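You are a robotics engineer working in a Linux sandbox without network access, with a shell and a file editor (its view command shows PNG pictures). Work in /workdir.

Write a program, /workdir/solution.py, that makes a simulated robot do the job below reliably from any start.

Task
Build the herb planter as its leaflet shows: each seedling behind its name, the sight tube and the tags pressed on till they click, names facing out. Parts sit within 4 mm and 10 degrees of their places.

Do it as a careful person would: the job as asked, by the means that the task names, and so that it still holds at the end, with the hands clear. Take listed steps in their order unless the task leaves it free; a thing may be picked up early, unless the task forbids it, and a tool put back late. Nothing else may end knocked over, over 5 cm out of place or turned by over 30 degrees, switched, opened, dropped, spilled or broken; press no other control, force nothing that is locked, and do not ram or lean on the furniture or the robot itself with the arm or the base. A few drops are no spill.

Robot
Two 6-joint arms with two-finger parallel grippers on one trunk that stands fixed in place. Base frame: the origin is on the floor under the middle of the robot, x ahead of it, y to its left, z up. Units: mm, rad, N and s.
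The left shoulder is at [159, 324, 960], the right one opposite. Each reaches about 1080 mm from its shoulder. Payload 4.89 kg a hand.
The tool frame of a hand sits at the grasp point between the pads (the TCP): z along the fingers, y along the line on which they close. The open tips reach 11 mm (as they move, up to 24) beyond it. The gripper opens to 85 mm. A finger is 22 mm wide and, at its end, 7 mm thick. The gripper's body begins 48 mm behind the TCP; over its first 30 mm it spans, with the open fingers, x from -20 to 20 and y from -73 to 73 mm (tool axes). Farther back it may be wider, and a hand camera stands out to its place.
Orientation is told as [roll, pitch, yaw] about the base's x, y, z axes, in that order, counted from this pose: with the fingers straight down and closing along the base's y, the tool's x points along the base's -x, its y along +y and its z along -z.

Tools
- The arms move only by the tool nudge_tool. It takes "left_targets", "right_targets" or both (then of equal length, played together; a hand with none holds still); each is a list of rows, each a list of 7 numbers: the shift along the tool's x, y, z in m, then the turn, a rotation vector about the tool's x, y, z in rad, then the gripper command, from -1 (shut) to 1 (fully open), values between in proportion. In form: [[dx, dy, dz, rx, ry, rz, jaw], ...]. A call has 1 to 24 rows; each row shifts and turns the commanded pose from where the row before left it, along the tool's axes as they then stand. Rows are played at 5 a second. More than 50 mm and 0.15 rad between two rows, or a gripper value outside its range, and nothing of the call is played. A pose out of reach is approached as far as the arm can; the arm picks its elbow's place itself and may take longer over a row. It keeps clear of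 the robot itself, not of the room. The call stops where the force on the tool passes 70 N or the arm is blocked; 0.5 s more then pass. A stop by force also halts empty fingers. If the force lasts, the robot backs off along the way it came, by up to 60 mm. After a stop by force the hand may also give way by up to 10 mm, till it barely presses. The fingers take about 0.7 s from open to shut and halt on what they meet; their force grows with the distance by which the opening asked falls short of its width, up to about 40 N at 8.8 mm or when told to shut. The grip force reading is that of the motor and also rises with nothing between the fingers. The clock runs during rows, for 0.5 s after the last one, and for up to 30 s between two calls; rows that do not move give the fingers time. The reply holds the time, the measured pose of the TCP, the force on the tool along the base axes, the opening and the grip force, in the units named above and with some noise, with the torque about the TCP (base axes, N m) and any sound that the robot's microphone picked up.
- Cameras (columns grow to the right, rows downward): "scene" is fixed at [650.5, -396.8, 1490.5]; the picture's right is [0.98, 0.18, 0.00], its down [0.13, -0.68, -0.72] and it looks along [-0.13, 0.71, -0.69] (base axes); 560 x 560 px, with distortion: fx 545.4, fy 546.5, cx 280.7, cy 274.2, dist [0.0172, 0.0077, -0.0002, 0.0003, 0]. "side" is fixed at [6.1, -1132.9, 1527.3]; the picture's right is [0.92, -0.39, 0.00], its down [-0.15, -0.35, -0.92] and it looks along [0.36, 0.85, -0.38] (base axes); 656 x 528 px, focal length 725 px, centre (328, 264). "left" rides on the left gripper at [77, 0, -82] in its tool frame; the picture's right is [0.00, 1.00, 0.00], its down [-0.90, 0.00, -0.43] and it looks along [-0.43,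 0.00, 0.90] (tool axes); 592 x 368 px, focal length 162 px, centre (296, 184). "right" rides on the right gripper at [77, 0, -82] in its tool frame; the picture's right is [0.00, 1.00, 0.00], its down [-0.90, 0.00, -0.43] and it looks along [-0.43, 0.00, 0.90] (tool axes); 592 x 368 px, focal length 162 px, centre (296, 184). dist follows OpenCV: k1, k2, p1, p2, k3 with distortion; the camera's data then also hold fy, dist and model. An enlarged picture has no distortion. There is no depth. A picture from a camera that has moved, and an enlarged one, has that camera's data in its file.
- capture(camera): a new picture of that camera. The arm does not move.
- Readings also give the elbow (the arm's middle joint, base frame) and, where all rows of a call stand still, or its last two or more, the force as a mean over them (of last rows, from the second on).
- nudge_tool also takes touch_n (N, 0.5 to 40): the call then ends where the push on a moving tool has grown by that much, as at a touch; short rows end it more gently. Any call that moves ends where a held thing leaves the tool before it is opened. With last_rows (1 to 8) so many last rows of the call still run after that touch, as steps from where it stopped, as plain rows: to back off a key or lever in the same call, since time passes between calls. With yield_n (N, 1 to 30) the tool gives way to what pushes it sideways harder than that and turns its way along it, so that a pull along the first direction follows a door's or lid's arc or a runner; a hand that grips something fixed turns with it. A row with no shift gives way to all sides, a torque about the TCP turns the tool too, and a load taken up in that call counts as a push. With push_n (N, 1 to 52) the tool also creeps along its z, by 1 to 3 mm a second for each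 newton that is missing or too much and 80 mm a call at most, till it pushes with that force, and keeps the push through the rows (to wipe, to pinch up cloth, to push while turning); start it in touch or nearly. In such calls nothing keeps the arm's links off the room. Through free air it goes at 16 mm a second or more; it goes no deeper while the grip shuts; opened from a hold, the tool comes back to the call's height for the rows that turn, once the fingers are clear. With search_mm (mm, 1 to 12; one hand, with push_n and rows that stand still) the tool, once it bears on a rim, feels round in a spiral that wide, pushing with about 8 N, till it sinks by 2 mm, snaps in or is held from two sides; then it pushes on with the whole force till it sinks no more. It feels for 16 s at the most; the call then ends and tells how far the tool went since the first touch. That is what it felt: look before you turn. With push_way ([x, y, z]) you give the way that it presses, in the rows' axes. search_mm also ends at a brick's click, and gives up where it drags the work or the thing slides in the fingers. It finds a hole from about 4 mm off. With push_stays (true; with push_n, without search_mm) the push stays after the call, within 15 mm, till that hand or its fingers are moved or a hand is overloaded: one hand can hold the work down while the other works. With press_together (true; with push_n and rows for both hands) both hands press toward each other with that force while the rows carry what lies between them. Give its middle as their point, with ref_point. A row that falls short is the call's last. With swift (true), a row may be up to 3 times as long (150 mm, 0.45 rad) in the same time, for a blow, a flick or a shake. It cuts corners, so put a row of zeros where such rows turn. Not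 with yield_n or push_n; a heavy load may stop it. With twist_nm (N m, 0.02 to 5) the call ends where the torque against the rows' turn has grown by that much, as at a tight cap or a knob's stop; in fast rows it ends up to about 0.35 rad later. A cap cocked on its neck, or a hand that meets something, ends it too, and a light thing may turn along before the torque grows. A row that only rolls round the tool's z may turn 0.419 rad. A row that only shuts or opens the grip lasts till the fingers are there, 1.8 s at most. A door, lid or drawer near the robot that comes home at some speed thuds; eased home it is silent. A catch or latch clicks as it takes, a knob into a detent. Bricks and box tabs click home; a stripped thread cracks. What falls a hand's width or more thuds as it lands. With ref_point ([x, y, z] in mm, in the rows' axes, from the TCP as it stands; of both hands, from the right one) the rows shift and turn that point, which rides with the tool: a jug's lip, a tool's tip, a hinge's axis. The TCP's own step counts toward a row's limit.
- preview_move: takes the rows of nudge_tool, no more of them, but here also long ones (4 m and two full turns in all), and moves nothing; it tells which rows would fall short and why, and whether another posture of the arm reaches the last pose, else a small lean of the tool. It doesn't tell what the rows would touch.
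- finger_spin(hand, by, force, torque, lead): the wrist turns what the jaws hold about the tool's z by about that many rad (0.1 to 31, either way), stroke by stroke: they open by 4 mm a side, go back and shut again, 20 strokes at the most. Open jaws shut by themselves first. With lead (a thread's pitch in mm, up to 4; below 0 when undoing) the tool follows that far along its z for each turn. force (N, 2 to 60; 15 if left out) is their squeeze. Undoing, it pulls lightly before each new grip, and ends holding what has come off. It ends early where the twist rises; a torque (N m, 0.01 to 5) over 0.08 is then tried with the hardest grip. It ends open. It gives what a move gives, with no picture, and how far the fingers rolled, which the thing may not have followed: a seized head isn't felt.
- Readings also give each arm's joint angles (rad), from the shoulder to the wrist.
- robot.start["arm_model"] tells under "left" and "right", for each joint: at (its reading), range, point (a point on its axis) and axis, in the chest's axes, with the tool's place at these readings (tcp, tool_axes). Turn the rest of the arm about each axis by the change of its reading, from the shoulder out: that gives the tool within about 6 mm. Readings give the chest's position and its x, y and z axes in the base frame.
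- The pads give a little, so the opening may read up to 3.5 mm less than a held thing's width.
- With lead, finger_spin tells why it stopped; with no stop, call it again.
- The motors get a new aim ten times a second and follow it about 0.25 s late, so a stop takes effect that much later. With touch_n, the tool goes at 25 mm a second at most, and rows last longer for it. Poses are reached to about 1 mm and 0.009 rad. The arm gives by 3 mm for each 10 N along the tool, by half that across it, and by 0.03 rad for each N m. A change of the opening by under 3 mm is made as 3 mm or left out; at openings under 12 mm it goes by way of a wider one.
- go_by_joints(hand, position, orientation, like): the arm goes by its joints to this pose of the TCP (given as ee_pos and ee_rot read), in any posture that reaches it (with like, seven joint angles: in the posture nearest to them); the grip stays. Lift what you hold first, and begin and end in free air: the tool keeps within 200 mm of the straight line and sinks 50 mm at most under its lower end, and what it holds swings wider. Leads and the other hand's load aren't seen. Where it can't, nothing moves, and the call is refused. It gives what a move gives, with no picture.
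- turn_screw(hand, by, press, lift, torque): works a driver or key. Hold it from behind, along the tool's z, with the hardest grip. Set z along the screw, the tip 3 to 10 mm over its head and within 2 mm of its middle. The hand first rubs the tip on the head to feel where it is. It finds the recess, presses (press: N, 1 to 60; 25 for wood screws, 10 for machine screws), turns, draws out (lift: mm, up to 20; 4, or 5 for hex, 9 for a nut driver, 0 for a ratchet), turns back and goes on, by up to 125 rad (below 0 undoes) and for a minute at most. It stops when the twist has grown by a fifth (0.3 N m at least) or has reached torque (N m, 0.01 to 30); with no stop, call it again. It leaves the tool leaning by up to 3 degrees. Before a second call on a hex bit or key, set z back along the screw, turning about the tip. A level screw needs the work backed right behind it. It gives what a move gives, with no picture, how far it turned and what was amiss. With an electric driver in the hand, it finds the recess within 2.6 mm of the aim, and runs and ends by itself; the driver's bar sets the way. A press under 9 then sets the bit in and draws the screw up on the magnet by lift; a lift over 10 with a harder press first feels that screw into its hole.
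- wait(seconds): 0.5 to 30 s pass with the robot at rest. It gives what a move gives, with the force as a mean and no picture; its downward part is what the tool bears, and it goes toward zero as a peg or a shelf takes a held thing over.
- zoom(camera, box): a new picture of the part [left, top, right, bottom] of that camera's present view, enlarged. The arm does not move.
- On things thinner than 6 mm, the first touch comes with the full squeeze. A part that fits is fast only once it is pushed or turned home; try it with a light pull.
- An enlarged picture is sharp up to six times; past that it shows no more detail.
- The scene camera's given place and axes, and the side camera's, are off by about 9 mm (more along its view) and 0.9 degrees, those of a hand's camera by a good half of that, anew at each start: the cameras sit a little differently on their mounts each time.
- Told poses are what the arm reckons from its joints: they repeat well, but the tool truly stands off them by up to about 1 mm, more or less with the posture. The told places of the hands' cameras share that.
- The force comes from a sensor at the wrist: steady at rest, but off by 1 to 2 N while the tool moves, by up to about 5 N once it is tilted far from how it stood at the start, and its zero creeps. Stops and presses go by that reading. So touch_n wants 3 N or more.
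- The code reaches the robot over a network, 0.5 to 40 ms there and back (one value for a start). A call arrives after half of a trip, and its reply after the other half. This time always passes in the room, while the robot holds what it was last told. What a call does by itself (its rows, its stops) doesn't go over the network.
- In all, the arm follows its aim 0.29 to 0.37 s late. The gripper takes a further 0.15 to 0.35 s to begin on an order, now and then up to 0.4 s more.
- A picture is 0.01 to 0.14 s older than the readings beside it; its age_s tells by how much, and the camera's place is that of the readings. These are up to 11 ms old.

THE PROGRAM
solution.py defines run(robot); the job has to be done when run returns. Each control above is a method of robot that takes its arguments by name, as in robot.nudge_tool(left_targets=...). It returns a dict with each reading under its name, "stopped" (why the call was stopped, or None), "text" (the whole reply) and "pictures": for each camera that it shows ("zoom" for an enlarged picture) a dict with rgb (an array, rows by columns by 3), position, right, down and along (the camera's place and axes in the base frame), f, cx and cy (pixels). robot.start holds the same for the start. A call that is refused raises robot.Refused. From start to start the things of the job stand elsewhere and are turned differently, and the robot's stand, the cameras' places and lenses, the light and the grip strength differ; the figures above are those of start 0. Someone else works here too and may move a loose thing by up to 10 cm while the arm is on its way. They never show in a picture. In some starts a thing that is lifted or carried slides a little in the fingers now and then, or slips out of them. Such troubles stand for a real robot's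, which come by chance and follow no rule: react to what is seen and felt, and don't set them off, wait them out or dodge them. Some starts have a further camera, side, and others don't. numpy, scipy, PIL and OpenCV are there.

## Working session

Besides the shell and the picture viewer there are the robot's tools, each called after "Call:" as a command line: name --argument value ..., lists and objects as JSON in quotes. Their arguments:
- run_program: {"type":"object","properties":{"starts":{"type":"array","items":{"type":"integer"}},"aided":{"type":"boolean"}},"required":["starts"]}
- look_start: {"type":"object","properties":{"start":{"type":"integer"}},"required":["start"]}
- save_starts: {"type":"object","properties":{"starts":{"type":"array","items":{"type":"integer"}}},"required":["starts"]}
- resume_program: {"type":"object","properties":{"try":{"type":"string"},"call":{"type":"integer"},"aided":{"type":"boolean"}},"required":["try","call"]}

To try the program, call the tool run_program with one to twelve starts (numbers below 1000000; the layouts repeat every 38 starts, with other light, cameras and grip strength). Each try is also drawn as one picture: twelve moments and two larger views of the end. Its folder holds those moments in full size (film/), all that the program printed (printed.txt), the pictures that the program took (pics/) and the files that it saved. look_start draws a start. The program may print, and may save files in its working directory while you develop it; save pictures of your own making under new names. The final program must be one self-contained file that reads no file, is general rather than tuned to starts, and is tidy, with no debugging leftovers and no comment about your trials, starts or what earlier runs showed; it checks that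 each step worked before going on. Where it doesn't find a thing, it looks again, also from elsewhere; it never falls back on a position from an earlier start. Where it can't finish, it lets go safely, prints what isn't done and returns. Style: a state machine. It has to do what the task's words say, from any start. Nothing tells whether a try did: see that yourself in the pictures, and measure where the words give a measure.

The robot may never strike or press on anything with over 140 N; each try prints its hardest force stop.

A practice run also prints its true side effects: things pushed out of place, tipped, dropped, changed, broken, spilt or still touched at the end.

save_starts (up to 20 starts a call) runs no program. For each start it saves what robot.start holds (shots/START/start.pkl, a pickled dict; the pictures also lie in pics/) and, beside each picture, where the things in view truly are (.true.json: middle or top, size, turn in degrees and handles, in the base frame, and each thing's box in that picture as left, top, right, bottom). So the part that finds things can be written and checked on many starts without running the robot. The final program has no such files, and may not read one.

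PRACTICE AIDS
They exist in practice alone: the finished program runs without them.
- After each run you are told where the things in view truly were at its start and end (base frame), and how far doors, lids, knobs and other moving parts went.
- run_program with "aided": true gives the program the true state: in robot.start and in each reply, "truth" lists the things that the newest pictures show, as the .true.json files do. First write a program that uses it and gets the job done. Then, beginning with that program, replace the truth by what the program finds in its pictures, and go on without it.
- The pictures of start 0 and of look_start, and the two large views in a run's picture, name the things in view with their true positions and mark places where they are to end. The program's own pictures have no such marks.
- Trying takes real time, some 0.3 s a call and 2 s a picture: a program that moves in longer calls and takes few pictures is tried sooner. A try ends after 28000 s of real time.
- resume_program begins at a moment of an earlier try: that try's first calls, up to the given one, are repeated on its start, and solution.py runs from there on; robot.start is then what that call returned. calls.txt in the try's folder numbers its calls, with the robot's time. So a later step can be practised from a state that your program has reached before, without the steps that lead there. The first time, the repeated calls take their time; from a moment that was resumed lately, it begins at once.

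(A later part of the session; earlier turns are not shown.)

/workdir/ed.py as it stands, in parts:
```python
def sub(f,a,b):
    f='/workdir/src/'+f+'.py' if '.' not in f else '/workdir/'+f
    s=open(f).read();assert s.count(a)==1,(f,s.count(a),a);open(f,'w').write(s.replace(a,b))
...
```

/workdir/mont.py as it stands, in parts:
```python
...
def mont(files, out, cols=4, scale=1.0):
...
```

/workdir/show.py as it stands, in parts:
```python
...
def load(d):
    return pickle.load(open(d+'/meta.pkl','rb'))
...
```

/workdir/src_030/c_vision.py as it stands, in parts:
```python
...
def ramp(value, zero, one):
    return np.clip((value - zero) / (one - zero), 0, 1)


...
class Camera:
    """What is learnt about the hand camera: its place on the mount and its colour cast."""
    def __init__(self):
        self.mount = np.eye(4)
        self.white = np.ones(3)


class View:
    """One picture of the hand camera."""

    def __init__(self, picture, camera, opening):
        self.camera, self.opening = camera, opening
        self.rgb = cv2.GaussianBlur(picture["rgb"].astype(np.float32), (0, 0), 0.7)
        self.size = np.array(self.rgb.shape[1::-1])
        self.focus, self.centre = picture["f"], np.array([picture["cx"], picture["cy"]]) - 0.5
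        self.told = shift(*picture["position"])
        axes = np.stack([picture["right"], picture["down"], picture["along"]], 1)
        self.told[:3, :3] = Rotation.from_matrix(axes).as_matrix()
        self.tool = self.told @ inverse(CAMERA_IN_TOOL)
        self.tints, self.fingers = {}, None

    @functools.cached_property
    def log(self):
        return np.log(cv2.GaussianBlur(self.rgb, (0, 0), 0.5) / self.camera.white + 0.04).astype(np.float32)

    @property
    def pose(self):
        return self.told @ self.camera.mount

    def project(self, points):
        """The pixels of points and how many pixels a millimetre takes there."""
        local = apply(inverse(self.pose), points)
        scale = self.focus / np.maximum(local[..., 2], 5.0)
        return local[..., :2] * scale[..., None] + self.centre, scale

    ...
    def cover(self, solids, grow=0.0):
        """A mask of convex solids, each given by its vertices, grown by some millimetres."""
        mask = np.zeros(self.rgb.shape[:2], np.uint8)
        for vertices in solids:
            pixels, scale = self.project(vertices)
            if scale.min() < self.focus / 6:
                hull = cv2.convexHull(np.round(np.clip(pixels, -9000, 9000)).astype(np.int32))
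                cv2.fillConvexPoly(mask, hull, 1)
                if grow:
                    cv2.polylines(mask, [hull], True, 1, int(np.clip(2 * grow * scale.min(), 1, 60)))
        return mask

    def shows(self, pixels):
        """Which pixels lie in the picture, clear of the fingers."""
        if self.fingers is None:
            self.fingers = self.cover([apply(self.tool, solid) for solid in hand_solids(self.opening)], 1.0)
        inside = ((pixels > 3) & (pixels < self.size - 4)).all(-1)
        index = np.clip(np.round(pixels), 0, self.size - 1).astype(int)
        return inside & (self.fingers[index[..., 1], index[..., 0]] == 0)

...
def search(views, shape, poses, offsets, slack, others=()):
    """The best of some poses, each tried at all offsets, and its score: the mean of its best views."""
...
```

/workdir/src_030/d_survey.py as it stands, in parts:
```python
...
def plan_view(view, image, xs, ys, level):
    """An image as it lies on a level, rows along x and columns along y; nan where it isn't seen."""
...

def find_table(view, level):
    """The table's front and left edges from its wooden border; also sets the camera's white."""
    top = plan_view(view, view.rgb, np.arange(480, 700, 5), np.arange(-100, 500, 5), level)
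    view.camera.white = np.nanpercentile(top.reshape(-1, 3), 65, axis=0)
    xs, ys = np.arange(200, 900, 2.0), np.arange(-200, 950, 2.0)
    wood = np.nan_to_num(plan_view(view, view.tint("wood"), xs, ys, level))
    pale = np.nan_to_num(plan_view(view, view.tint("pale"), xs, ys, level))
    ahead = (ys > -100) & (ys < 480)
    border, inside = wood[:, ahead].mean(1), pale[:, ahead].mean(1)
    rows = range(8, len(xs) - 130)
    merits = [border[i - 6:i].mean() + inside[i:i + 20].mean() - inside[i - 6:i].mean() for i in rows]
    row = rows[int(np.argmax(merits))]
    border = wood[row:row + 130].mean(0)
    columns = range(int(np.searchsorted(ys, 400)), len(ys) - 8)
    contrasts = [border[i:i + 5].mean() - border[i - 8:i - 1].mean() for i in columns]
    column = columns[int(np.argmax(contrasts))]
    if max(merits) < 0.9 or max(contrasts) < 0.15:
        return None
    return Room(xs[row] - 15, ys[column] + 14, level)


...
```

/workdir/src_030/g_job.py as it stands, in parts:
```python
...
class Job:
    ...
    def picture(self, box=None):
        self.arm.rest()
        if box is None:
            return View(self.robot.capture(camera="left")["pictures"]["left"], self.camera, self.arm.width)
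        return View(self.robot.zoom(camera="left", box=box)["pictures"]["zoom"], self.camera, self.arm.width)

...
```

View /workdir/runs/031_start121/film.png

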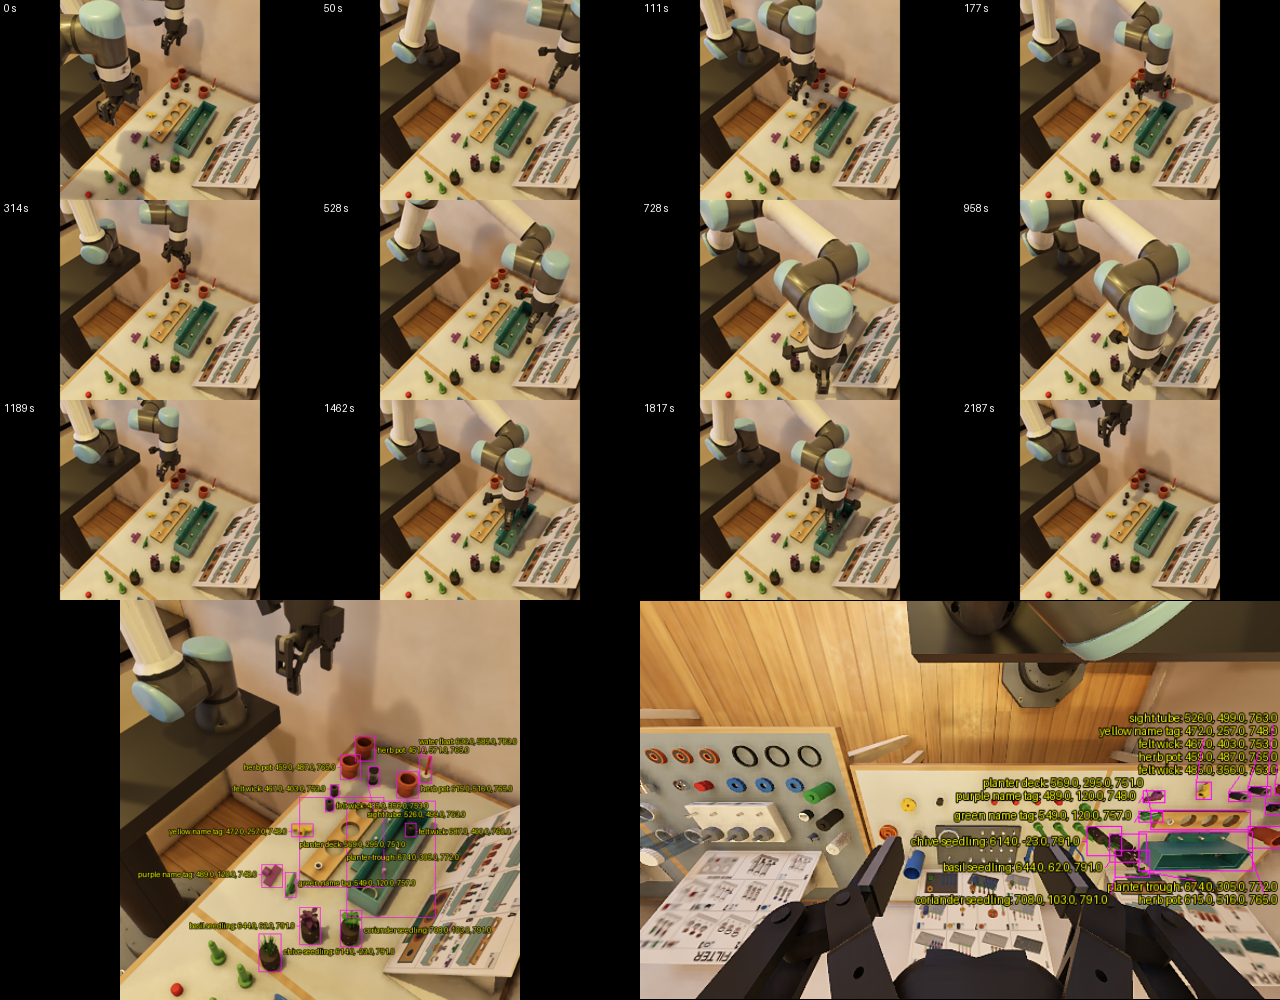

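```bash
cd /workdir && head -40 runs/031_start121/calls.txt | cut -c1-200; cat runs/031_start121/pics/018_zoom.json; ls runs/031_start121/pics/*.png | head -60 | xargs -n1 basename | tr '\n' ' '; cat mont.py; python3 - <<'E'
import cv2,glob
from mont import mont
fs=sorted(glob.glob('runs/031_start121/pics/*_zoom.png'))[:8]
fs=['runs/031_start121/pics/011_left.png']+fs
mont([cv2.imread(f) for f in fs],'v/a.png',3,0.8)
E
```

```text
1 3.0 s nudge_tool
2 4.7 s nudge_tool
3 5.7 s wait
4 5.7 s capture
5 6.9 s nudge_tool
6 8.0 s wait
7 8.0 s capture
8 9.4 s nudge_tool
9 10.4 s wait
10 10.4 s capture
11 13.5 s nudge_tool
12 14.5 s nudge_tool
13 15.5 s nudge_tool
14 16.5 s nudge_tool
15 17.6 s wait
16 17.6 s zoom
17 19.8 s nudge_tool
18 20.8 s nudge_tool
19 21.8 s nudge_tool
20 22.8 s nudge_tool
21 23.8 s wait
22 23.8 s zoom
23 26.0 s nudge_tool
24 27.0 s nudge_tool
25 28.1 s nudge_tool
26 29.1 s nudge_tool
27 30.1 s wait
28 30.1 s zoom
29 31.9 s nudge_tool
30 32.9 s nudge_tool
31 33.9 s nudge_tool
32 34.9 s nudge_tool
33 35.9 s wait
34 35.9 s zoom
35 37.8 s nudge_tool
36 38.8 s nudge_tool
37 39.8 s nudge_tool
38 40.8 s nudge_tool
39 41.8 s wait
40 41.8 s zoom
{"position": [481.1, 443.3, 1070.8], "right": [-0.0002, 1.0, -0.0007], "down": [0.9026, 0.0005, 0.4305], "along": [0.4305, -0.0005, -0.9026], "f": 283.1, "cx": 296.0, "cy": 322.3, "age_s": 0.108}000_left.png 000_right.png 000_scene.png 000_side.png 005_left.png 008_left.png 011_left.png 018_zoom.png 025_zoom.png 032_zoom.png 039_zoom.png 046_zoom.png 053_zoom.png 060_zoom.png 067_zoom.png 074_zoom.png 081_zoom.png 088_zoom.png 095_zoom.png 1005_zoom.png 1011_zoom.png 1017_zoom.png 1023_zoom.png 1029_zoom.png 102_zoom.png 1036_zoom.png 1042_zoom.png 1048_zoom.png 1054_zoom.png 1062_zoom.png 1069_zoom.png 1075_zoom.png 1081_zoom.png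 1087_zoom.png 1093_zoom.png 1099_zoom.png 109_zoom.png 1105_zoom.png 1111_zoom.png 1118_zoom.png 1124_zoom.png 1131_zoom.png 1137_zoom.png 1143_zoom.png 1149_zoom.png 1155_zoom.png 1162_zoom.png 1168_zoom.png 116_zoom.png 1175_zoom.png 1181_zoom.png 1188_zoom.png 1195_zoom.png 1201_zoom.png 1207_zoom.png 1213_zoom.png 1219_zoom.png 1225_zoom.png 1231_zoom.png 1237_zoom.png import sys, cv2, numpy as np
def mont(files, out, cols=4, scale=1.0):
    ims=[cv2.imread(f) if isinstance(f,str) else f for f in files]
    ims=[i for i in ims if i is not None]
    if scale!=1: ims=[cv2.resize(i,None,fx=scale,fy=scale,interpolation=cv2.INTER_AREA if scale<1 else cv2.INTER_CUBIC) for i in ims]
    h=max(i.shape[0] for i in ims); w=max(i.shape[1] for i in ims)
    rows=(len(ims)+cols-1)//cols
    M=np.zeros((rows*h,cols*w,3),np.uint8)
    for k,i in enumerate(ims):
        M[(k//cols)*h:(k//cols)*h+i.shape[0],(k%cols)*w:(k%cols)*w+i.shape[1]]=i
    cv2.imwrite(out,M)
if __name__=='__main__':
    mont(sys.argv[4:],sys.argv[1],int(sys.argv[2]),float(sys.argv[3]))
```

View /workdir/v/a.png

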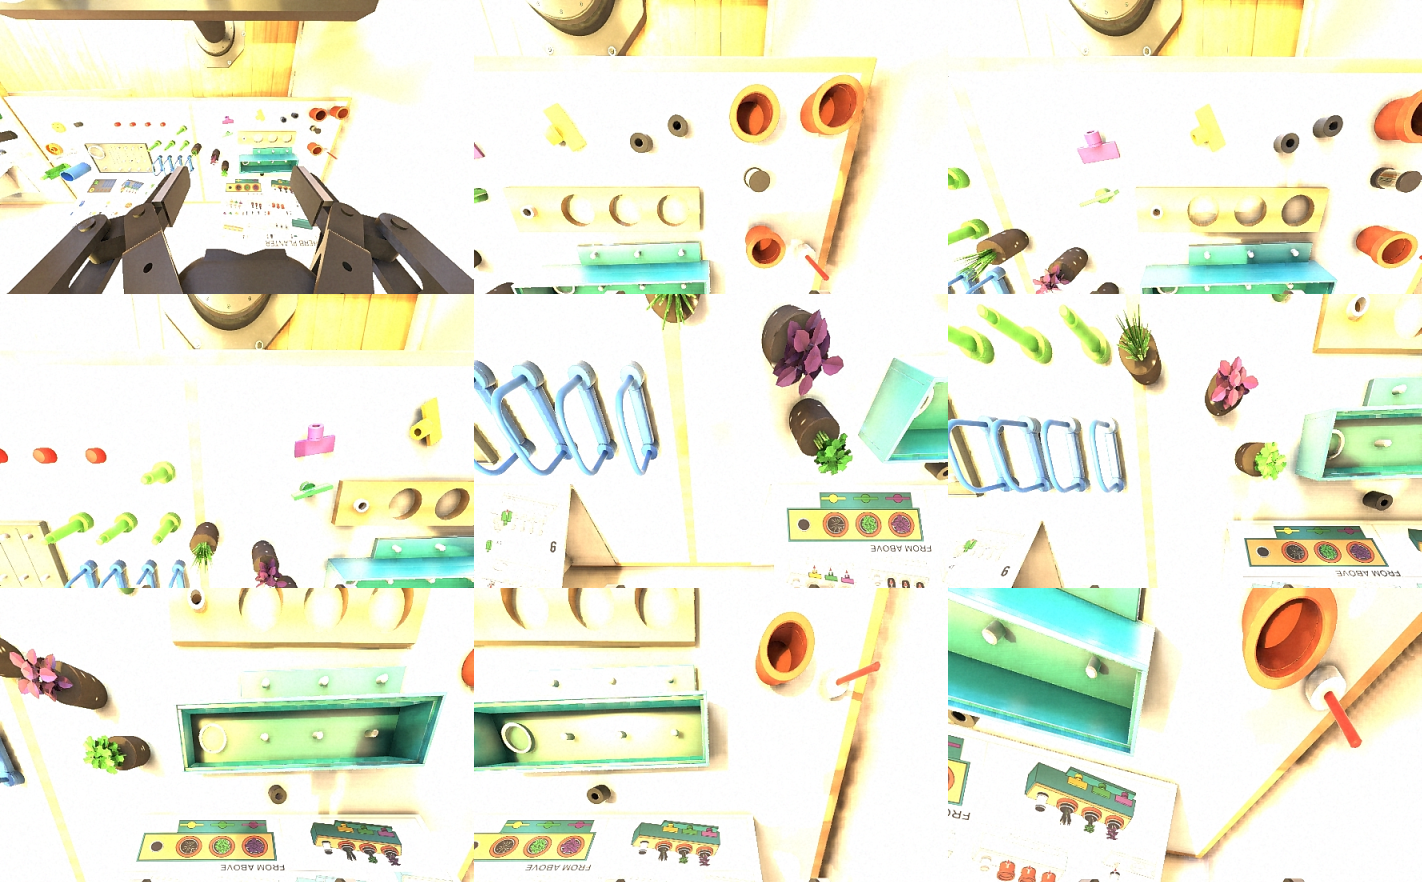

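```bash
cd /workdir && python3 - <<'E'
import cv2,glob,numpy as np,re,os
from mont import mont
rows={}
for d in sorted(glob.glob('runs/*_start*')):
    s=int(d.split('start')[1])
    f=d+'/pics/000_left.png'
    if not os.path.exists(f): continue
    z=sorted(glob.glob(d+'/pics/0[0-3]*_zoom.png'))
    if not z: continue
    im=cv2.imread(z[0]).astype(float)
    med=np.percentile(im[100:].reshape(-1,3),65,axis=0)[::-1]
    sat=(im[100:]>=253).mean((0,1))[::-1]
    rows[s]=(med,sat)
o=sorted(rows,key=lambda s:-rows[s][0].mean())
print(len(o))
for s in o[:22]+o[-8:]: print(s,rows[s][0],rows[s][1].round(2))
d='runs/031_start121/pics/'
mont([d+'000_left.png',d+'000_right.png',d+'000_scene.png',d+'000_side.png'],'v/a.png',2,0.8)
E
ls shots | wc -l; ls shots | tr '\n' ' '
```

```text
98
121 [255. 255. 254.] [0.73 0.69 0.5 ]
120 [213. 176. 125.] [0. 0. 0.]
2 [210. 174. 124.] [0. 0. 0.]
15 [207. 173. 121.] [0. 0. 0.]
20 [203. 166. 115.] [0. 0. 0.]
100 [193. 165. 126.] [0. 0. 0.]
24 [198. 163. 119.] [0. 0. 0.]
11 [194. 162. 118.] [0. 0. 0.]
104 [187. 165. 121.] [0. 0. 0.]
28 [198. 159. 115.] [0. 0. 0.]
118 [195. 165. 112.] [0. 0. 0.]
16 [198. 162. 108.] [0. 0. 0.]
111 [191. 160. 115.] [0. 0. 0.]
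23 [188. 161. 115.] [0. 0. 0.]
29 [191. 157. 113.] [0. 0. 0.]
102 [179. 158. 119.] [0. 0. 0.]
43 [190. 155. 107.] [0. 0. 0.]
107 [182. 153. 114.] [0. 0. 0.]
34 [175. 156. 116.] [0. 0. 0.]
117 [186. 153. 108.] [0. 0. 0.]
95 [184. 151. 106.] [0. 0. 0.]
105 [171. 154. 116.] [0. 0. 0.]
5 [148. 121.  82.] [0. 0. 0.]
110 [150. 117.  82.] [0. 0. 0.]
12 [148. 119.  81.] [0. 0. 0.]
81 [146. 119.  82.] [0. 0. 0.]
48 [144. 119.  83.] [0. 0. 0.]
112 [142. 119.  84.] [0. 0. 0.]
37 [146. 115.  80.] [0. 0. 0.]
7 [133. 108.  71.] [0. 0. 0.]
38
0 1 10 11 12 13 14 15 16 17 18 19 2 20 21 22 23 24 25 26 27 28 29 3 30 31 32 33 34 35 36 37 4 5 6 7 8 9 
```

View /workdir/v/a.png

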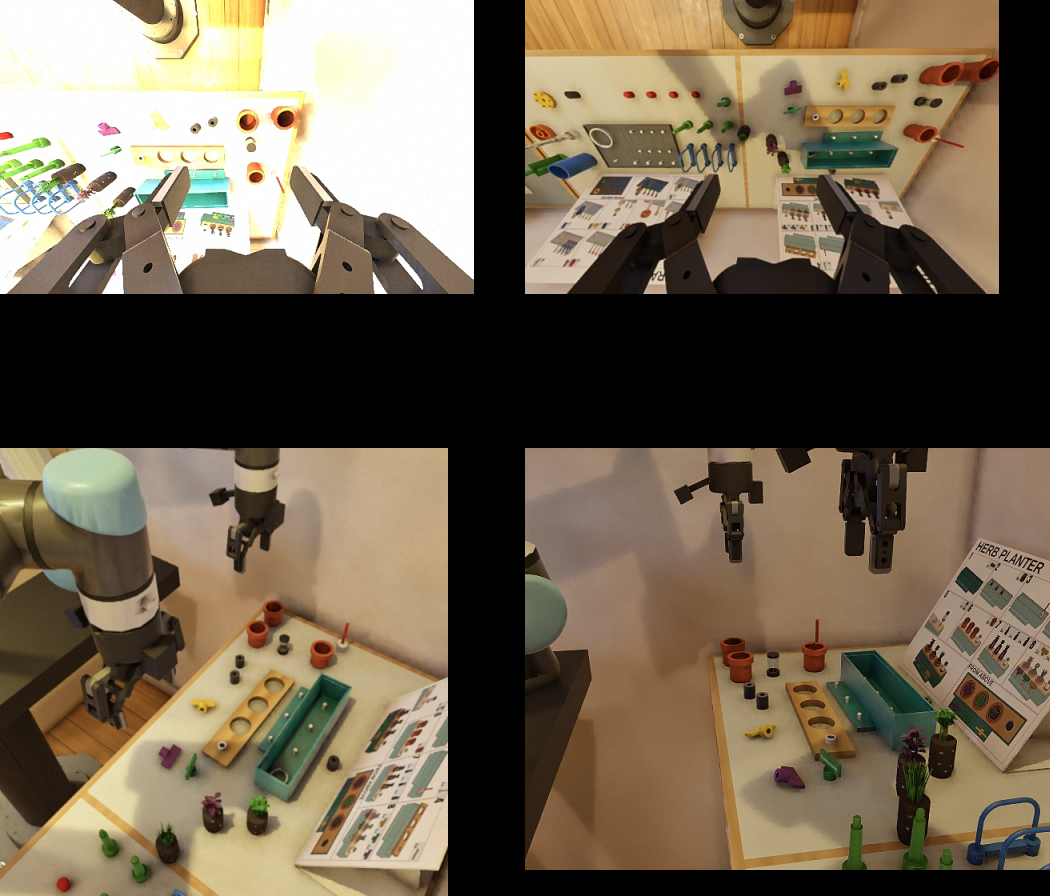

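```bash
cd /workdir && cat > t_expo.py <<'E'
import cv2,glob,numpy as np,re,os
rows={}
for f in glob.glob('runs/*_start*/pics/000_*.png')+glob.glob('shots/*/pics/000_*.png'):
    m=re.search(r'(?:start|shots/)(\d+)/pics/000_(\w+)\.png',f)
    k=(int(m[1]),m[2])
    if k in rows: continue
    im=cv2.imread(f).astype(float)
    rows[k]=(np.median(im),np.percentile(im,85),(im>=253).mean())
for cam in 'left right scene side'.split():
    o=sorted((k for k in rows if k[1]==cam),key=lambda k:-rows[k][1])
    print(cam,len(o),[(k[0],int(rows[k][1]),round(rows[k][2],2)) for k in o[:6]],'...',[(k[0],int(rows[k][1])) for k in o[-4:]])
E
python3 t_expo.py
```

```text
left 98 [(121, 255, np.float64(0.56)), (2, 203, np.float64(0.0)), (16, 195, np.float64(0.01)), (65, 195, np.float64(0.0)), (100, 191, np.float64(0.01)), (102, 186, np.float64(0.0))] ... [(25, 137), (59, 135), (81, 134), (7, 130)]
right 98 [(86, 223, np.float64(0.06)), (28, 222, np.float64(0.01)), (91, 216, np.float64(0.02)), (2, 203, np.float64(0.0)), (105, 203, np.float64(0.0)), (49, 200, np.float64(0.0))] ... [(84, 141), (7, 140), (90, 139), (118, 130)]
scene 98 [(109, 224, np.float64(0.04)), (43, 201, np.float64(0.0)), (16, 196, np.float64(0.01)), (10, 191, np.float64(0.0)), (65, 188, np.float64(0.0)), (102, 188, np.float64(0.0))] ... [(91, 141), (33, 140), (5, 139), (92, 126)]
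side 98 [(2, 243, np.float64(0.09)), (24, 238, np.float64(0.08)), (125, 233, np.float64(0.06)), (15, 216, np.float64(0.01)), (102, 208, np.float64(0.01)), (34, 195, np.float64(0.0))] ... [(81, 143), (115, 142), (89, 140), (3, 128)]
```

Call:
save_starts --starts '[900001,900002,900003,900004,900005,900006,900007,900008,900009,900010,900011,900012,900013,900014,900015,900016,900017,900018,900019,900020]'

```text
shots/900001: start.pkl, pics/000_scene.true.json, pics/000_right.true.json, pics/000_left.true.json, pics/000_side.true.json
shots/900002: start.pkl, pics/000_scene.true.json, pics/000_right.true.json, pics/000_left.true.json, pics/000_side.true.json
shots/900003: start.pkl, pics/000_scene.true.json, pics/000_right.true.json, pics/000_left.true.json, pics/000_side.true.json
shots/900004: start.pkl, pics/000_scene.true.json, pics/000_right.true.json, pics/000_left.true.json, pics/000_side.true.json
shots/900005: start.pkl, pics/000_scene.true.json, pics/000_right.true.json, pics/000_left.true.json, pics/000_side.true.json
shots/900006: start.pkl, pics/000_scene.true.json, pics/000_right.true.json, pics/000_left.true.json, pics/000_side.true.json
shots/900007: start.pkl, pics/000_scene.true.json, pics/000_right.true.json, pics/000_left.true.json, pics/000_side.true.json
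shots/900008: start.pkl, pics/000_scene.true.json, pics/000_right.true.json, pics/000_left.true.json, pics/000_side.true.json
shots/900009: start.pkl, pics/000_scene.true.json, pics/000_right.true.json, pics/000_left.true.json, pics/000_side.true.json
shots/900010: start.pkl, pics/000_scene.true.json, pics/000_right.true.json, pics/000_left.true.json, pics/000_side.true.json
shots/900011: start.pkl, pics/000_scene.true.json, pics/000_right.true.json, pics/000_left.true.json, pics/000_side.true.json
shots/900012: start.pkl, pics/000_scene.true.json, pics/000_right.true.json, pics/000_left.true.json, pics/000_side.true.json
shots/900013: start.pkl, pics/000_scene.true.json, pics/000_right.true.json, pics/000_left.true.json, pics/000_side.true.json
shots/900014: start.pkl, pics/000_scene.true.json, pics/000_right.true.json, pics/000_left.true.json, pics/000_side.true.json
shots/900015: start.pkl, pics/000_scene.true.json, pics/000_right.true.json, pics/000_left.true.json, pics/000_side.true.json
shots/900016: start.pkl, pics/000_scene.true.json, pics/000_right.true.json, pics/000_left.true.json, pics/000_side.true.json
shots/900017: start.pkl, pics/000_scene.true.json, pics/000_right.true.json, pics/000_left.true.json, pics/000_side.true.json
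shots/900018: start.pkl, pics/000_scene.true.json, pics/000_right.true.json, pics/000_left.true.json, pics/000_side.true.json
shots/900019: start.pkl, pics/000_scene.true.json, pics/000_right.true.json, pics/000_left.true.json, pics/000_side.true.json
shots/900020: start.pkl, pics/000_scene.true.json, pics/000_right.true.json, pics/000_left.true.json, pics/000_side.true.json
```

```bash
cd /workdir && python3 t_expo.py; python3 - <<'E'
import pickle,numpy as np,glob,cv2,json,os
from mont import mont
# layout 7: starts 7,45,83,121
for s in (7,83,121):
    f=glob.glob('runs/*_start%d/pics/000_left.json'%s)
    print(s,open(f[-1]).read() if f else None)
mont([glob.glob('runs/*_start%d/pics/000_left.png'%s)[-1] for s in (7,83,121)]+[glob.glob('runs/*_start%d/pics/000_right.png'%s)[-1] for s in (86,28,91)],'v/a.png',3,0.7)
E
```

```text
left 118 [(121, 255, np.float64(0.56)), (2, 203, np.float64(0.0)), (16, 195, np.float64(0.01)), (65, 195, np.float64(0.0)), (100, 191, np.float64(0.01)), (102, 186, np.float64(0.0))] ... [(59, 135), (81, 134), (7, 130), (900008, 130)]
right 118 [(86, 223, np.float64(0.06)), (28, 222, np.float64(0.01)), (91, 216, np.float64(0.02)), (2, 203, np.float64(0.0)), (105, 203, np.float64(0.0)), (49, 200, np.float64(0.0))] ... [(84, 141), (7, 140), (90, 139), (118, 130)]
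scene 118 [(109, 224, np.float64(0.04)), (900015, 207, np.float64(0.03)), (43, 201, np.float64(0.0)), (16, 196, np.float64(0.01)), (10, 191, np.float64(0.0)), (65, 188, np.float64(0.0))] ... [(91, 141), (33, 140), (5, 139), (92, 126)]
side 118 [(2, 243, np.float64(0.09)), (24, 238, np.float64(0.08)), (125, 233, np.float64(0.06)), (15, 216, np.float64(0.01)), (102, 208, np.float64(0.01)), (34, 195, np.float64(0.0))] ... [(81, 143), (115, 142), (89, 140), (3, 128)]
7 {"position": [243.3, 459.6, 1164.2], "right": [-0.0007, 1.0, 0.0007], "down": [0.9022, 0.0003, 0.4313], "along": [0.4313, 0.0009, -0.9022], "f": 161.6, "cx": 296.0, "cy": 184.0, "age_s": 0.025}
83 {"position": [362.2, 452.4, 1135.3], "right": [0.0003, 1.0, 0.0001], "down": [0.9019, -0.0003, 0.4319], "along": [0.4319, -0.0001, -0.9019], "f": 161.6, "cx": 296.0, "cy": 184.0, "age_s": 0.047}
121 {"position": [373.0, 464.3, 1081.8], "right": [-0.0003, 1.0, -0.0007], "down": [0.9026, 0.0006, 0.4304], "along": [0.4304, -0.0006, -0.9026], "f": 161.6, "cx": 296.0, "cy": 184.0, "age_s": 0.135}
```

View /workdir/v/a.png

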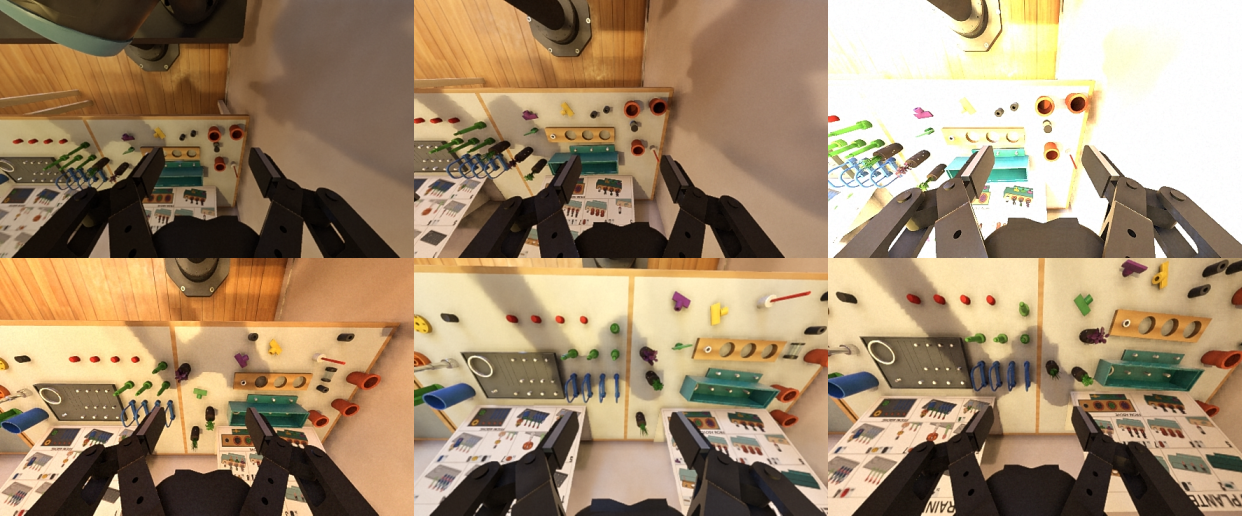

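```bash
cd /workdir && cat truth.py | head -40; cat t_sv.py; ls runs | grep -E "start(7|83)$"; python3 - <<'E'
import cv2,glob,numpy as np
from mont import mont
a=cv2.imread('runs/031_start121/pics/018_zoom.png')
d=sorted(glob.glob('runs/*_start83'))[-1]
b=cv2.imread(sorted(glob.glob(d+'/pics/0[0-3]*_zoom.png'))[0])
mont([a,b],'v/a.png',1,2.0)
E
```

```text
def kind_of(n):
    for k in ('trough','deck','wick','float','tube','pot','basil','coriander','chive'):
        if k in n: return k
    for k in ('purple','green','yellow'):
        if k in n and 'tag' in n: return k+' tag'
def true_part(t):
    k=kind_of(t['name'])
    if k is None: return None
    c=np.array(t['centre'],float);R=spin(z=rad(t['yaw']));m=SHAPES[k].middle
    if k=='trough': return Part(k,shift(*c)@R@shift(0,16.5,-32))
    if t['tilt']>45:
        if k in TAGS: return Part(k,shift(*c)@R@spin(x=rad(t['tilt']))@shift(z=-17))
        return Part(k,shift(*c)@R@spin(z=np.pi/2)@spin(x=rad(t['tilt']))@shift(*-m))
    if k in TAGS or k=='deck' or True:
        h={'basil':51,'coriander':51,'chive':51,'float':42.5,'wick':12.5,'pot':25,'tube':23,'deck':11.1}.get(k,17)
        return Part(k,shift(c[0],c[1],c[2]-h)@R)
# offline survey on recorded pictures: python3 t_sv.py 021 020 ...
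import sys,time
from multiprocessing import Pool
exec(open('show.py').read().split("if __name__")[0])
class FakeArm:
    reading={'time':0}
    def line(s,*a,**k): pass
def one(d):
    M=load(d);j=Job.__new__(Job);j.camera=Camera();j.arm=FakeArm();j.parts=[];j.seated={};j.setbacks=0;j.mistakes=[];j.move=None;j.report=lambda t:None
    it=iter(range(len(M)))
    j.picture=lambda *a:view_of(d,M,next(it),j.camera);j.view_from=lambda *a:j.picture()
    T={}
    for m in M[:14]:
        for t in m['truth']:
            p=true_part(t)
            if p: T[(t['name'],tuple(np.round(np.array(t['centre'])/10)))]=p
    try: j.find_table();j.survey()
    except Exception as e: return d[5:]+' '+repr(e)+' '+str(j.camera.white.round())
    bad=[];low=[];j.parts+=j.doubtful
    for p in j.parts:
        e=min([np.linalg.norm(p.middle-q.middle) for q in T.values() if q.kind==p.kind],default=99)
        if e>4.5: bad.append((p.kind,int(e),round(float(p.score),2)))
        elif p.score<SURE: low.append((p.kind,round(float(p.score),2)))
    return ' '.join(map(str,(d[5:],(j.room.front,j.room.left)==tuple(M[min(20,len(M)-1)]['room'][:2]),(j.camera.white/M[1]['white']).round(2),'missing',[k for k,v in j.missing.items() if v],'bad',bad,'low',low)))
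if __name__=='__main__':
    ds={}
    for r in sys.argv[1:]:
        for d in sorted(glob.glob('runs/'+r+'*')): ds.setdefault(d.split('start')[1],d)
    with Pool(2) as p:
        for l in p.imap(one,list(ds.values())): print(l,flush=True)
007_start7
010_start7
011_start7
012_start7
013_start7
014_start7
019_start7
020_start7
028_start83
```

View /workdir/v/a.png

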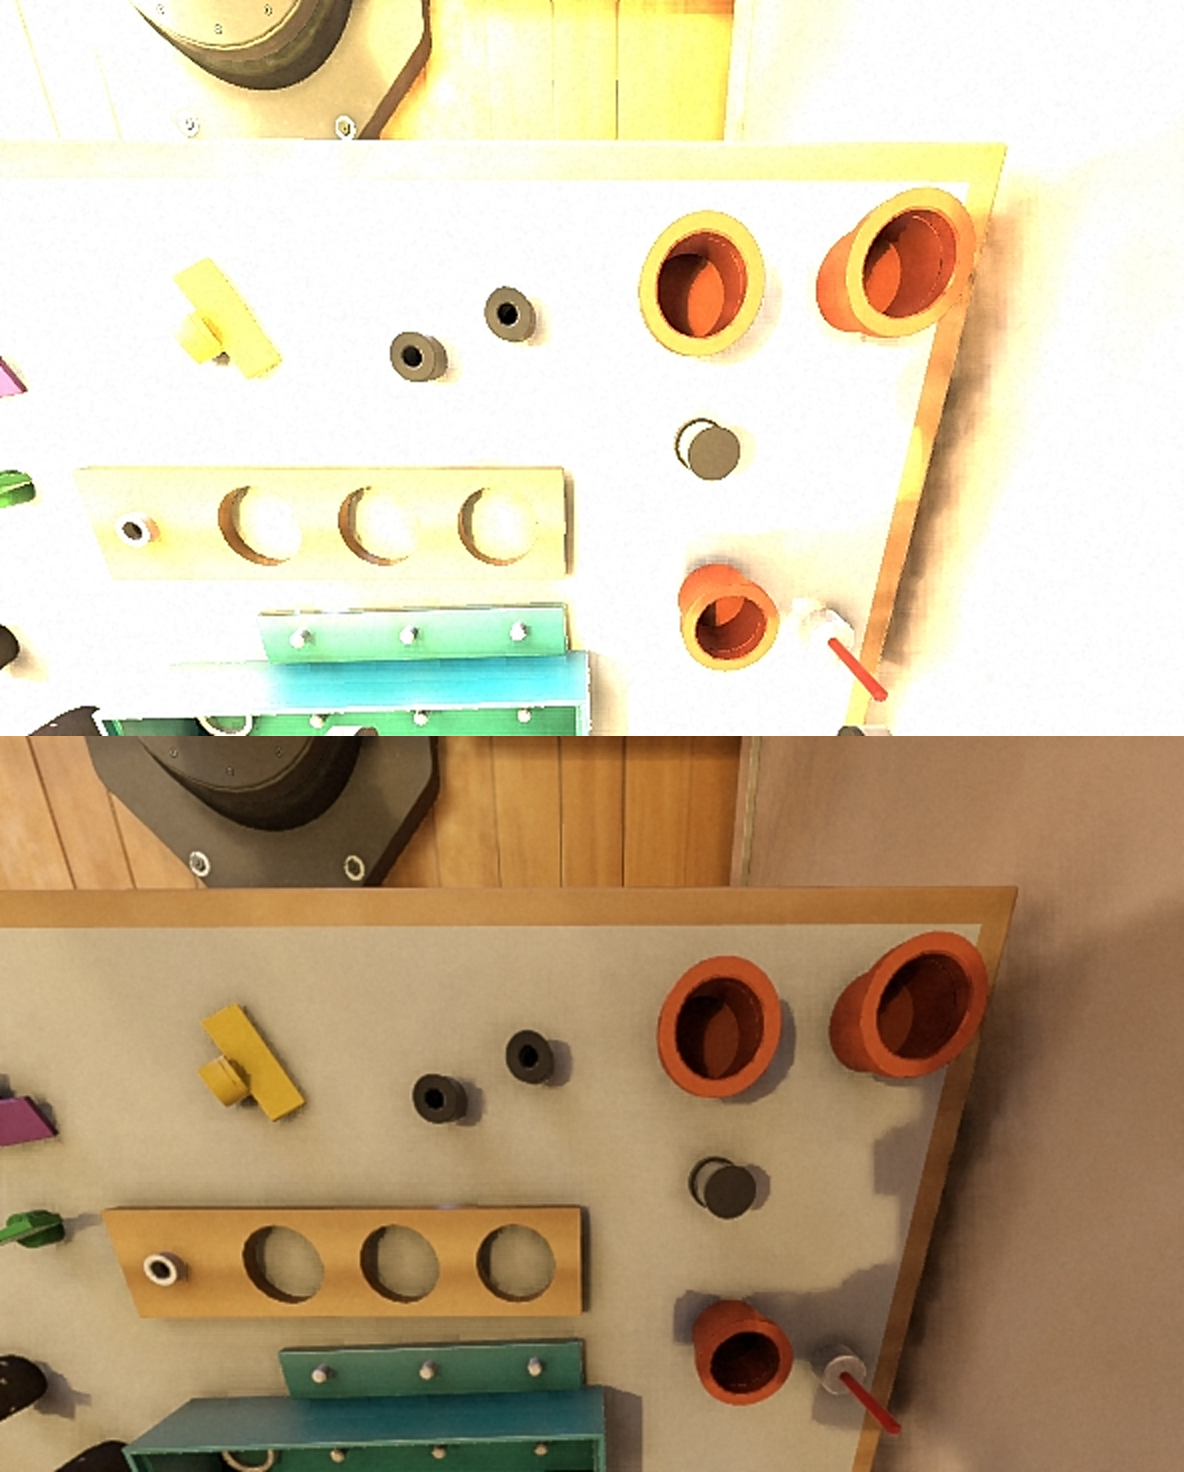

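```bash
cd /workdir && cat > t_expo2.py <<'E'
import cv2,glob,numpy as np,re,os,json
for f in sorted(glob.glob('src/[a-g]_*.py')): exec(open(f).read())
rows={}
for d in sorted(glob.glob('runs/0[23]*_start*')):
    s=int(d.split('start')[1])
    fs=sorted(glob.glob(d+'/pics/00[4-9]_left.png'))
    if not fs: continue
    pic=json.load(open(fs[0][:-3]+'json'));pic['rgb']=cv2.imread(fs[0])[...,::-1]
    v=View(pic,Camera(),85)
    top=plan_view(v,v.rgb,np.arange(480,700,5),np.arange(-100,500,5),740)
    W=np.nanpercentile(top.reshape(-1,3),65,axis=0)
    v.shows(np.zeros((1,2)))
    m=cv2.erode(v.fingers,np.ones((7,7)))>0
    rows[s]=dict(W=W,hand=np.median(v.rgb[m],0),hand80=np.percentile(v.rgb[m],80,axis=0),
        **{'p%d'%p:np.percentile(v.rgb[~m],p,axis=0) for p in (3,6,10)},
        **{'t%d'%p:np.nanpercentile(top.reshape(-1,3),p,axis=0) for p in (3,6,10,15)},
        **{'a%d'%p:np.percentile(v.rgb.reshape(-1,3),p,axis=0) for p in (10,20,25,30)})
print(len(rows))
for k in list(rows[121])[1:]:
    r=np.array([v[k]/v['W'] for s,v in rows.items() if s!=121])
    print(k,r.mean(0).round(3),'rel sd',(r.std(0)/r.mean(0)).round(2),'min',(r.min(0)/r.mean(0)).round(2),'max',(r.max(0)/r.mean(0)).round(2),'-> W121',(rows[121][k]/r.mean(0)).round())
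W=np.array([v['W'] for s,v in rows.items() if s!=121]);print((W/W[:,1:2]).mean(0),(W/W[:,1:2]).std(0))
E
python3 t_expo2.py
```

```text
93
hand [0.199 0.174 0.198] rel sd [0.13 0.15 0.18] min [0.79 0.71 0.65] max [1.84 1.85 1.55] -> W121 [639. 625. 469.]
hand80 [0.726 0.696 0.756] rel sd [0.33 0.33 0.35] min [0.3  0.27 0.26] max [1.38 1.42 1.53] -> W121 [217. 209. 167.]
p3 [0.232 0.268 0.194] rel sd [0.1  0.13 0.13] min [0.76 0.56 0.68] max [1.22 1.26 1.32] -> W121 [549. 423. 453.]
p6 [0.394 0.378 0.29 ] rel sd [0.1  0.08 0.12] min [0.65 0.76 0.61] max [1.16 1.16 1.26] -> W121 [355. 390. 361.]
p10 [0.542 0.479 0.401] rel sd [0.05 0.06 0.1 ] min [0.84 0.82 0.7 ] max [1.1  1.13 1.19] -> W121 [390. 423. 339.]
t3 [0.183 0.276 0.204] rel sd [0.49 0.28 0.28] min [0.44 0.61 0.54] max [2.48 1.85 1.85] -> W121 [557. 455. 429.]
t6 [0.258 0.377 0.318] rel sd [0.57 0.22 0.18] min [0.45 0.69 0.69] max [2.42 1.56 1.44] -> W121 [470. 468. 411.]
t10 [0.336 0.449 0.392] rel sd [0.54 0.21 0.15] min [0.48 0.7  0.72] max [2.12 1.5  1.28] -> W121 [426. 458. 422.]
t15 [0.424 0.514 0.456] rel sd [0.46 0.19 0.12] min [0.5  0.73 0.74] max [1.84 1.39 1.23] -> W121 [405. 437. 406.]
a10 [0.183 0.163 0.176] rel sd [0.09 0.12 0.15] min [0.81 0.72 0.68] max [1.22 1.31 1.34] -> W121 [632. 628. 495.]
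a20 [0.404 0.383 0.312] rel sd [0.18 0.13 0.17] min [0.58 0.63 0.61] max [1.35 1.32 1.42] -> W121 [354. 338. 339.]
a25 [0.575 0.517 0.455] rel sd [0.06 0.08 0.12] min [0.82 0.8  0.69] max [1.14 1.19 1.27] -> W121 [368. 392. 307.]
a30 [0.687 0.619 0.558] rel sd [0.05 0.07 0.1 ] min [0.87 0.84 0.77] max [1.14 1.16 1.22] -> W121 [362. 390. 334.]
[1.1787615  1.         0.72155374] [0.0432734  0.         0.02543142]
```

```bash
cd /workdir && cat ed.py && python3 - <<'E'
from ed import *
sub('c_vision','''        self.white = np.ones(3)

''','''        self.white = np.ones(3)

    def develop(self, raw):
        """If the table is too bright for the camera, the brightest values are stretched to stand for its white."""
        return (raw + np.maximum(self.white - 255, 0) * ramp(raw, 190, 248) ** 2).astype(np.float32)

''')
sub('c_vision','''        self.camera, self.opening = camera, opening
        self.rgb = cv2.GaussianBlur(picture["rgb"].astype(np.float32), (0, 0), 0.7)
        self.size = np.array(self.rgb.shape[1::-1])
''','''        self.camera, self.opening = camera, opening
        self.raw = picture["rgb"].astype(np.float32)
        self.size = np.array(self.raw.shape[1::-1])
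''')
sub('c_vision','''    @functools.cached_property
    def log(self):''','''    @functools.cached_property
    def rgb(self):
        return cv2.GaussianBlur(self.camera.develop(self.raw), (0, 0), 0.7)

    @functools.cached_property
    def log(self):''')
sub('c_vision','mask = np.zeros(self.rgb.shape[:2], np.uint8)','mask = np.zeros(self.raw.shape[:2], np.uint8)')
sub('d_survey','''def find_table(view, level):
    """The table's front and left edges from its wooden border; also sets the camera's white."""
    top = plan_view(view, view.rgb, np.arange(480, 700, 5), np.arange(-100, 500, 5), level)
    view.camera.white = np.nanpercentile(top.reshape(-1, 3), 65, axis=0)
''','''def find_white(view, level):
    """The table top's colour. Where that is clipped, it is judged from the picture's darker parts."""
    top = plan_view(view, view.raw, np.arange(480, 700, 5), np.arange(-100, 500, 5), level)
    white = np.nanpercentile(top.reshape(-1, 3), 65, axis=0)
    judged = np.percentile(view.raw.reshape(-1, 3), (10, 25), axis=0) / [(0.18, 0.16, 0.18), (0.58, 0.52, 0.46)]
    return np.where(white > 245, np.maximum(judged.mean(0), white), white)


def find_table(view, level):
    """The table's front and left edges from its wooden border; also sets the camera's white."""
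    view.camera.white = find_white(view, level)
''')
E
cat > t_ov.py <<'E'
# offline survey on the pictures of an unaided run
import glob,json,sys,re,time
for f in sorted(glob.glob('src/[a-g]_*.py')): exec(open(f).read())
from mont import mont
def pics(d):
    fs=sorted(glob.glob(d+'/pics/*.png'),key=lambda f:int(f.split('/')[-1].split('_')[0]))
    return [f for f in fs if '/000_' not in f]
def vw(f,cam,w=85.):
    p=json.load(open(f[:-3]+'json'));p['rgb']=cv2.imread(f)[...,::-1];return View(p,cam,w)
def shown(v): return np.clip(v.rgb/v.camera.white*(185,160,120),0,255).astype(np.uint8)[...,::-1].copy()
if __name__=='__main__':
    fs=pics('runs/031_start121')
    for k in range(3):
        cam=Camera();v=vw(fs[k],cam);r=find_table(v,740);print(cam.white.round(),r and (r.front,r.left))
    cam=Camera();v0=vw(fs[0],cam);find_table(v0,740)
    mont([shown(v0)]+[shown(vw(f,cam)) for f in fs[3:11]],'v/a.png',3,.8)
E
python3 t_ov.py
```

```text
def sub(f,a,b):
    f='/workdir/src/'+f+'.py' if '.' not in f else '/workdir/'+f
    s=open(f).read();assert s.count(a)==1,(f,s.count(a),a);open(f,'w').write(s.replace(a,b))
def between(f,a,b,new):
    f='/workdir/src/'+f+'.py' if '.' not in f else '/workdir/'+f
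    s=open(f).read();assert s.count(a)==1,(f,a);i=s.index(a);j=s.index(b,i+1) if b else len(s);open(f,'w').write(s[:i]+new+s[j:])
[507. 510. 383.] None
[498. 491. 367.] None
[423. 420. 317.] (np.float64(375.0), np.float64(642.0))
```

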